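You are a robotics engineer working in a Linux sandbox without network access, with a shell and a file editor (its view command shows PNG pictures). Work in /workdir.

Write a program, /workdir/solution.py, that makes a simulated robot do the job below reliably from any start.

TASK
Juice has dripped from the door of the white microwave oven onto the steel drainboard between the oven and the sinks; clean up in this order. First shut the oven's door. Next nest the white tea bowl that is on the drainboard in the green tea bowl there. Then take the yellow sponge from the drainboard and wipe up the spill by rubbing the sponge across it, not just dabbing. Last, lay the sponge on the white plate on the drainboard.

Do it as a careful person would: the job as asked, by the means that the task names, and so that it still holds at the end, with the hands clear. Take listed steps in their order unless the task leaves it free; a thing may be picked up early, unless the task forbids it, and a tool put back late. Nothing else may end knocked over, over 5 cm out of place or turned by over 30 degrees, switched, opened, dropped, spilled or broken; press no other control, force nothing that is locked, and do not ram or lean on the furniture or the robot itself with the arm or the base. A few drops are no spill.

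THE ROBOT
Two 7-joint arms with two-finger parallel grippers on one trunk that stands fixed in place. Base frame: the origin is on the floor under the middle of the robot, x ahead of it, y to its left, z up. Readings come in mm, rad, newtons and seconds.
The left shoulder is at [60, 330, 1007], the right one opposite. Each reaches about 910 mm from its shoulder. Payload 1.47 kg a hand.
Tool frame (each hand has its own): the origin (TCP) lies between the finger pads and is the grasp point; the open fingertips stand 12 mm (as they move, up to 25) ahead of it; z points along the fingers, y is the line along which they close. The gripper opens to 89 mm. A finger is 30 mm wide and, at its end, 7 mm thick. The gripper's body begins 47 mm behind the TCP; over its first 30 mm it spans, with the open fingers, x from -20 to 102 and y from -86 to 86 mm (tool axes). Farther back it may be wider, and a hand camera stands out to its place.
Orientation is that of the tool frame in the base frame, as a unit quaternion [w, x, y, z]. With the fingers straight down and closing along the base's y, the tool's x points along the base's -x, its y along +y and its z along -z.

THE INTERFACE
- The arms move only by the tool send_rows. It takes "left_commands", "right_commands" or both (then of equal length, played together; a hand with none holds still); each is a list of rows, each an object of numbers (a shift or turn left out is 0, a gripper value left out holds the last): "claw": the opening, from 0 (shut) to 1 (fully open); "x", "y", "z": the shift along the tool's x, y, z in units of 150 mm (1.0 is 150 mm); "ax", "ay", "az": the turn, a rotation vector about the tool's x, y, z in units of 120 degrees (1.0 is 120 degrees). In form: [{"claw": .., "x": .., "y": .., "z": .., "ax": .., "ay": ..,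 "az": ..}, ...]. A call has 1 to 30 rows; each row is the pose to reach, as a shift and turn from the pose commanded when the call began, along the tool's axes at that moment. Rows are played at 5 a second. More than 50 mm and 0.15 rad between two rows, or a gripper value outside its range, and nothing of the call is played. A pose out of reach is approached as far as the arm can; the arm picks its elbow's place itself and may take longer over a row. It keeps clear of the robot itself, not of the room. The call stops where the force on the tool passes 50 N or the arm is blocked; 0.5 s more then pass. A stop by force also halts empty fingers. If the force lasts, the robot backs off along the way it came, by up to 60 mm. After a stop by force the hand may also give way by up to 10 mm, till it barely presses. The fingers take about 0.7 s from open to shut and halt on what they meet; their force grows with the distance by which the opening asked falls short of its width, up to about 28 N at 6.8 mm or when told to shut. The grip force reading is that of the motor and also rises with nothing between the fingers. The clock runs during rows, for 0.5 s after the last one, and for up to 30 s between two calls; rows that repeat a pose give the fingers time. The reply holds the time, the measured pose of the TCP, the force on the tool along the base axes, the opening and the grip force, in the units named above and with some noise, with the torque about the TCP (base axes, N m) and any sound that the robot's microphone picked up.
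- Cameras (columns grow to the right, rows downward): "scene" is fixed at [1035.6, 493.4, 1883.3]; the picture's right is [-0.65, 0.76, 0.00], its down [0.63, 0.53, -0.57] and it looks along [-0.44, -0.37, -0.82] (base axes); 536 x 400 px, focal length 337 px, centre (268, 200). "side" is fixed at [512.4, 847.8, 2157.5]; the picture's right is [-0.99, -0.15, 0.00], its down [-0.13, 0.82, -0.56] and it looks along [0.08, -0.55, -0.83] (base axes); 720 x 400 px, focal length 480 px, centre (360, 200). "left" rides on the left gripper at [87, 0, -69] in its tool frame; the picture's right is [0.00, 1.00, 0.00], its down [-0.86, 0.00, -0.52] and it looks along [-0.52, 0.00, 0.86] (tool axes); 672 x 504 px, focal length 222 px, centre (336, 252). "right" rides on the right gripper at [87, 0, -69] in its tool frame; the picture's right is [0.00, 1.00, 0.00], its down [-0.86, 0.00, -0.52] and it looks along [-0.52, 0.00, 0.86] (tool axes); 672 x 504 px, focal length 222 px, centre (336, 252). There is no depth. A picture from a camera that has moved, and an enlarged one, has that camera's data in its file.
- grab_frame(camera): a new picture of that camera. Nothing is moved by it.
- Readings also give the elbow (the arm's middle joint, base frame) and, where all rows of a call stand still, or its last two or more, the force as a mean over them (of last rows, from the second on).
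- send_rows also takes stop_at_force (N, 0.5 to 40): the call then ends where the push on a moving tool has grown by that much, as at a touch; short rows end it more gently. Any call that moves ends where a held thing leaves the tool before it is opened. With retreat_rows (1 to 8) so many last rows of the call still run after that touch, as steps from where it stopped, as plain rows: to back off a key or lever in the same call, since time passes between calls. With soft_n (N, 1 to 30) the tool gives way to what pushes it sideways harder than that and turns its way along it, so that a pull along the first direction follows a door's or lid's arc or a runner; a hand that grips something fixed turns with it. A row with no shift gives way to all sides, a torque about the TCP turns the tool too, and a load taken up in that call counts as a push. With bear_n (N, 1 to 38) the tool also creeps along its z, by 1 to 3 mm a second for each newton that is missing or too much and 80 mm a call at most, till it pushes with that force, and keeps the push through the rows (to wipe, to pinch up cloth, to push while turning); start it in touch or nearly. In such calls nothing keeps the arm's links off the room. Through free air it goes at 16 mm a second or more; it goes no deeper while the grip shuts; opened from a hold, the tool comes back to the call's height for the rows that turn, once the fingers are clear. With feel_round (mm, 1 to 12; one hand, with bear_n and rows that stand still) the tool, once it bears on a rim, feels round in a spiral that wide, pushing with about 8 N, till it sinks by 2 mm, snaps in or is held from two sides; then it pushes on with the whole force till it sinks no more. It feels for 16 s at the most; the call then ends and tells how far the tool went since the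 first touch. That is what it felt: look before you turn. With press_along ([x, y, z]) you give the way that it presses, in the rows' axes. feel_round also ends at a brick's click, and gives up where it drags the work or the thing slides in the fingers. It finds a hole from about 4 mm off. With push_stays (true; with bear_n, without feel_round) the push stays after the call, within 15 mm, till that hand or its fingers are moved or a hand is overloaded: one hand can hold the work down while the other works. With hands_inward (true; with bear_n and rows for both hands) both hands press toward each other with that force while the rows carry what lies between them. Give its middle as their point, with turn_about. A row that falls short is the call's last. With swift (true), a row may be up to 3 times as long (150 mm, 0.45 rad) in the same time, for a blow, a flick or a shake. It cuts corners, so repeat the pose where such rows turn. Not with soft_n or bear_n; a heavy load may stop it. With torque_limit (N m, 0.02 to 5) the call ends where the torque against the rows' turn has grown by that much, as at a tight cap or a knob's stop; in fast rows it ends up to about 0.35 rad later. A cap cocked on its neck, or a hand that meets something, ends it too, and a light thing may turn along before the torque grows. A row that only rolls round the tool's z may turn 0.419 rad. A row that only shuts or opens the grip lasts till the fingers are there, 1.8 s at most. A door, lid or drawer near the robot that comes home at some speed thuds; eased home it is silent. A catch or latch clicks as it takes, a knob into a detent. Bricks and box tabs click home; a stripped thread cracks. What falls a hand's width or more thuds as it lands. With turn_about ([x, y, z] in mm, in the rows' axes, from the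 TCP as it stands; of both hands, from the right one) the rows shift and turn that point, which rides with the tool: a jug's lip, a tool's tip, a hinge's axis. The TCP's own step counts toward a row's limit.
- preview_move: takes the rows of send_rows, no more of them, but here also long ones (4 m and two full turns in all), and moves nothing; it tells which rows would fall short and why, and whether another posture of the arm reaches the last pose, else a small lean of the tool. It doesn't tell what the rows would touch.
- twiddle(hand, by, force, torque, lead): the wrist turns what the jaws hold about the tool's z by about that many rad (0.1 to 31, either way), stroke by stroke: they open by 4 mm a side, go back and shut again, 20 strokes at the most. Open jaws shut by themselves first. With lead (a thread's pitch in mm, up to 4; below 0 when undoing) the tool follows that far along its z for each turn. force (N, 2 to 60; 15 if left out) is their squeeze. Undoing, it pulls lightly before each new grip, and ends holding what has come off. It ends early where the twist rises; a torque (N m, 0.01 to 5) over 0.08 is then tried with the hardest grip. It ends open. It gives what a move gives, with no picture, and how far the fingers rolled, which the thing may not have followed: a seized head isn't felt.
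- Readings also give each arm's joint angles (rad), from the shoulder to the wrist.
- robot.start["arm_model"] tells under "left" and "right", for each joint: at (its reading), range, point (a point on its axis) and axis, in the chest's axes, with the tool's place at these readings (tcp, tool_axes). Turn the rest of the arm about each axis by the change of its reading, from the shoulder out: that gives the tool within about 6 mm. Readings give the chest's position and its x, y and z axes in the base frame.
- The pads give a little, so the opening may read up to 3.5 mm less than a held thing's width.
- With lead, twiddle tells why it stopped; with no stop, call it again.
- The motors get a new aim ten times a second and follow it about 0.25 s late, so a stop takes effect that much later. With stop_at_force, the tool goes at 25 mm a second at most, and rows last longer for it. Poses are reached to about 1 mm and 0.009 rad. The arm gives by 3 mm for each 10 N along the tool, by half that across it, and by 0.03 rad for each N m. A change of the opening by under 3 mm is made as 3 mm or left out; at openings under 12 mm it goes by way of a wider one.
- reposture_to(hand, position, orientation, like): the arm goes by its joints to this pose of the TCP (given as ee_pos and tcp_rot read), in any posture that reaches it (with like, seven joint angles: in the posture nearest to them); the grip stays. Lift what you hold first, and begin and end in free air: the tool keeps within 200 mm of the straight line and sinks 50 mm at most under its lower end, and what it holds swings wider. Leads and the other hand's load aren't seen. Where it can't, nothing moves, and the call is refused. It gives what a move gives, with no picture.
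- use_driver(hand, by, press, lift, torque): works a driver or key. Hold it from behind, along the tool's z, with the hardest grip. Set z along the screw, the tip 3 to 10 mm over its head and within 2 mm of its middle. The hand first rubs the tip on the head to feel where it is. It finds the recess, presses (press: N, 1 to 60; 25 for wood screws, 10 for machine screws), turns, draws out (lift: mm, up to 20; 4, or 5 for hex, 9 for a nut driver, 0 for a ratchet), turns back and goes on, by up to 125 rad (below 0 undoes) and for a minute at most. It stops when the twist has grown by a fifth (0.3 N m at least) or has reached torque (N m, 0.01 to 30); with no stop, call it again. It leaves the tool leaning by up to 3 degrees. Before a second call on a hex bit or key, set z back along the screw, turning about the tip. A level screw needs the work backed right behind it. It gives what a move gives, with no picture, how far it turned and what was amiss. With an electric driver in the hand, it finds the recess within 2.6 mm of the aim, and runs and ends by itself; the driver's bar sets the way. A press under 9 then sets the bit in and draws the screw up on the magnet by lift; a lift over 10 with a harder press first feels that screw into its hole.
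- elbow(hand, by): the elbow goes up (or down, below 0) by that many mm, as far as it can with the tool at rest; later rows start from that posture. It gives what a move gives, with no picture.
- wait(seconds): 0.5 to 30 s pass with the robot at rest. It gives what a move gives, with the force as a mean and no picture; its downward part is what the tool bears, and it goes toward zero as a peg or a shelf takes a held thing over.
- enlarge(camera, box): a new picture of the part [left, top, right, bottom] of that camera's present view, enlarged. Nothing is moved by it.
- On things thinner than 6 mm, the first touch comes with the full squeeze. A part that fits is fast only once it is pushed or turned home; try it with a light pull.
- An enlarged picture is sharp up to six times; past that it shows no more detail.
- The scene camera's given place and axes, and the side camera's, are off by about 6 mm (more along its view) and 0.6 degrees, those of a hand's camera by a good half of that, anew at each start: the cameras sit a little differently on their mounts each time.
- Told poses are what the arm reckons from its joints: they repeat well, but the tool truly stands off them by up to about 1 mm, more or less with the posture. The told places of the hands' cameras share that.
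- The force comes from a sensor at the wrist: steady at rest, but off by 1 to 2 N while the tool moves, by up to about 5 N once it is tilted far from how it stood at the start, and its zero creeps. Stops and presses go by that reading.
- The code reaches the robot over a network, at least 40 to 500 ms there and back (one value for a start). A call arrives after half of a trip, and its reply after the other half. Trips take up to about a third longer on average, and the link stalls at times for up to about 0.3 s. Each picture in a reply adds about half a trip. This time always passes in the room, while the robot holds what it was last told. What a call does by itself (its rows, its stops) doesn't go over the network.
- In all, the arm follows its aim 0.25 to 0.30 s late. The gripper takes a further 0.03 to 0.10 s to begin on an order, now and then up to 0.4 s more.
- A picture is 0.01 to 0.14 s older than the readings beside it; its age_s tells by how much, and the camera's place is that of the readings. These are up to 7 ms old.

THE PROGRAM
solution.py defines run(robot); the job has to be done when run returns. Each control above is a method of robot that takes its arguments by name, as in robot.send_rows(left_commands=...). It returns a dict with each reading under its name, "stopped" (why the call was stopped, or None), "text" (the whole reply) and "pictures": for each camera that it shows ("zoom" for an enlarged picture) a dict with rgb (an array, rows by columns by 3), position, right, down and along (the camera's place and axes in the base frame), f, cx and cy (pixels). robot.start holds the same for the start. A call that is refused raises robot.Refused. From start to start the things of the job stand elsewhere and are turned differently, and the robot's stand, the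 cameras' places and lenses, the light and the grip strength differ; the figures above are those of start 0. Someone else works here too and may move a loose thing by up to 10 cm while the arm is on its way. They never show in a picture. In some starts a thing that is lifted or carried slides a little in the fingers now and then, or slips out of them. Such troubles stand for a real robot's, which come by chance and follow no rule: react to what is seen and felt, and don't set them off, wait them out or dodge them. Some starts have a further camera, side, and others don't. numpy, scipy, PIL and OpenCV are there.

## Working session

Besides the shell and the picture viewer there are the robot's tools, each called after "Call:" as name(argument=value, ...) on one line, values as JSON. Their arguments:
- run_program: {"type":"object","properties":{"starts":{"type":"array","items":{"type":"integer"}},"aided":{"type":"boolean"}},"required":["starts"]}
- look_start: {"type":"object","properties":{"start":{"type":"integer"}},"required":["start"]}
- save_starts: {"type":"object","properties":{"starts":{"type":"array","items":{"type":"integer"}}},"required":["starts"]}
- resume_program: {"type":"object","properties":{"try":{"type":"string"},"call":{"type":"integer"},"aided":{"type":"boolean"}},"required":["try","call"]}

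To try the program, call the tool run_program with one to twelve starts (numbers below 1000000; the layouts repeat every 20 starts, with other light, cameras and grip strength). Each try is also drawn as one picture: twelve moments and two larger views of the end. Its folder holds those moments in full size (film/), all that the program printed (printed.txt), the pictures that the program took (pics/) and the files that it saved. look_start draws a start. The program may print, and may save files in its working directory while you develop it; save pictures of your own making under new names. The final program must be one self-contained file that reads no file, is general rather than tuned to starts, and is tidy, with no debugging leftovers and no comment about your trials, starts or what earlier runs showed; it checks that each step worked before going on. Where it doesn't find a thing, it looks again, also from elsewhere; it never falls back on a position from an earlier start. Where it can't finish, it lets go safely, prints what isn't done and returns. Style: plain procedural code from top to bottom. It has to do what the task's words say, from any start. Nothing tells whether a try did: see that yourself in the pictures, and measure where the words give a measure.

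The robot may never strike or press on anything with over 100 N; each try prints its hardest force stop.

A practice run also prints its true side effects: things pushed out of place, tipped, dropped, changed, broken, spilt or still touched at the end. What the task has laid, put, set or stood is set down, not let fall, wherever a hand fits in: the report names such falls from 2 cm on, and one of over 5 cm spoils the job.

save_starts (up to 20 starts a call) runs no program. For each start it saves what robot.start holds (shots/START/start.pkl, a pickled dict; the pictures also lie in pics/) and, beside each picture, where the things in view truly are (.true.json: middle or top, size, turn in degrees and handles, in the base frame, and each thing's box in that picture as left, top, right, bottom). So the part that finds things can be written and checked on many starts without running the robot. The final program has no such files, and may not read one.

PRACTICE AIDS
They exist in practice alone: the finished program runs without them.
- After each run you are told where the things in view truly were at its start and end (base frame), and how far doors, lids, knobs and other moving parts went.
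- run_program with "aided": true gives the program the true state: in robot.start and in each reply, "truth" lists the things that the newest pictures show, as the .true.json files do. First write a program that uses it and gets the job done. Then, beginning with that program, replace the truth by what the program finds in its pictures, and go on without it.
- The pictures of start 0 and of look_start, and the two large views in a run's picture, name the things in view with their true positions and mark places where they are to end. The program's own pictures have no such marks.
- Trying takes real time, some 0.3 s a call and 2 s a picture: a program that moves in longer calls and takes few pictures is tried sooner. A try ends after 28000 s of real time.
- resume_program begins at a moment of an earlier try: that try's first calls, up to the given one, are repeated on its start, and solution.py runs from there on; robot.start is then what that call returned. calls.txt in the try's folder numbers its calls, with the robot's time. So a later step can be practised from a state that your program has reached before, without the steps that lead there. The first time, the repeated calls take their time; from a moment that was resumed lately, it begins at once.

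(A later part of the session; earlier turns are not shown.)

View /workdir/runs/027_start307/film.png

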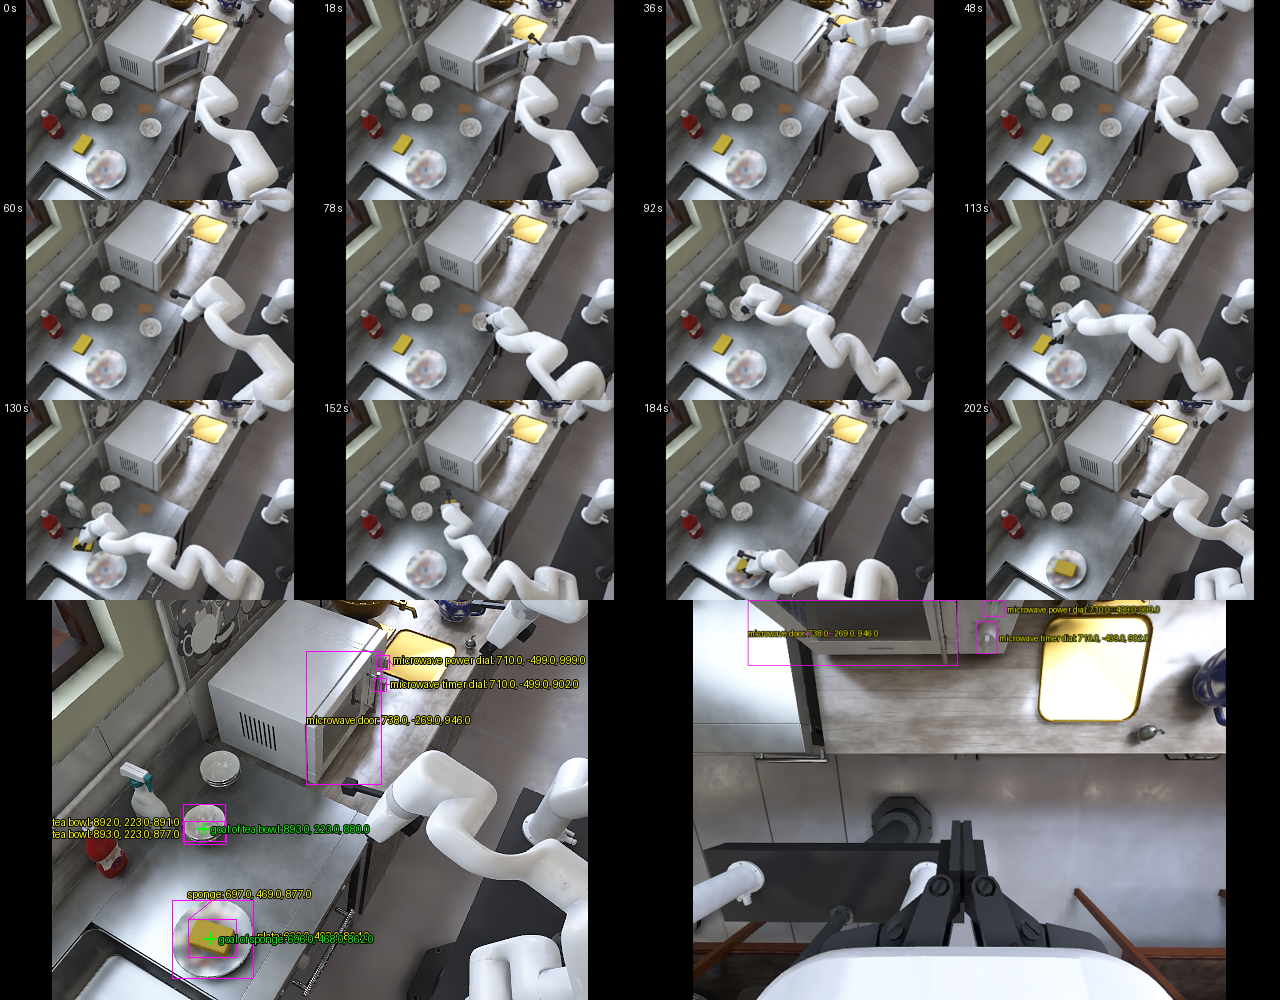

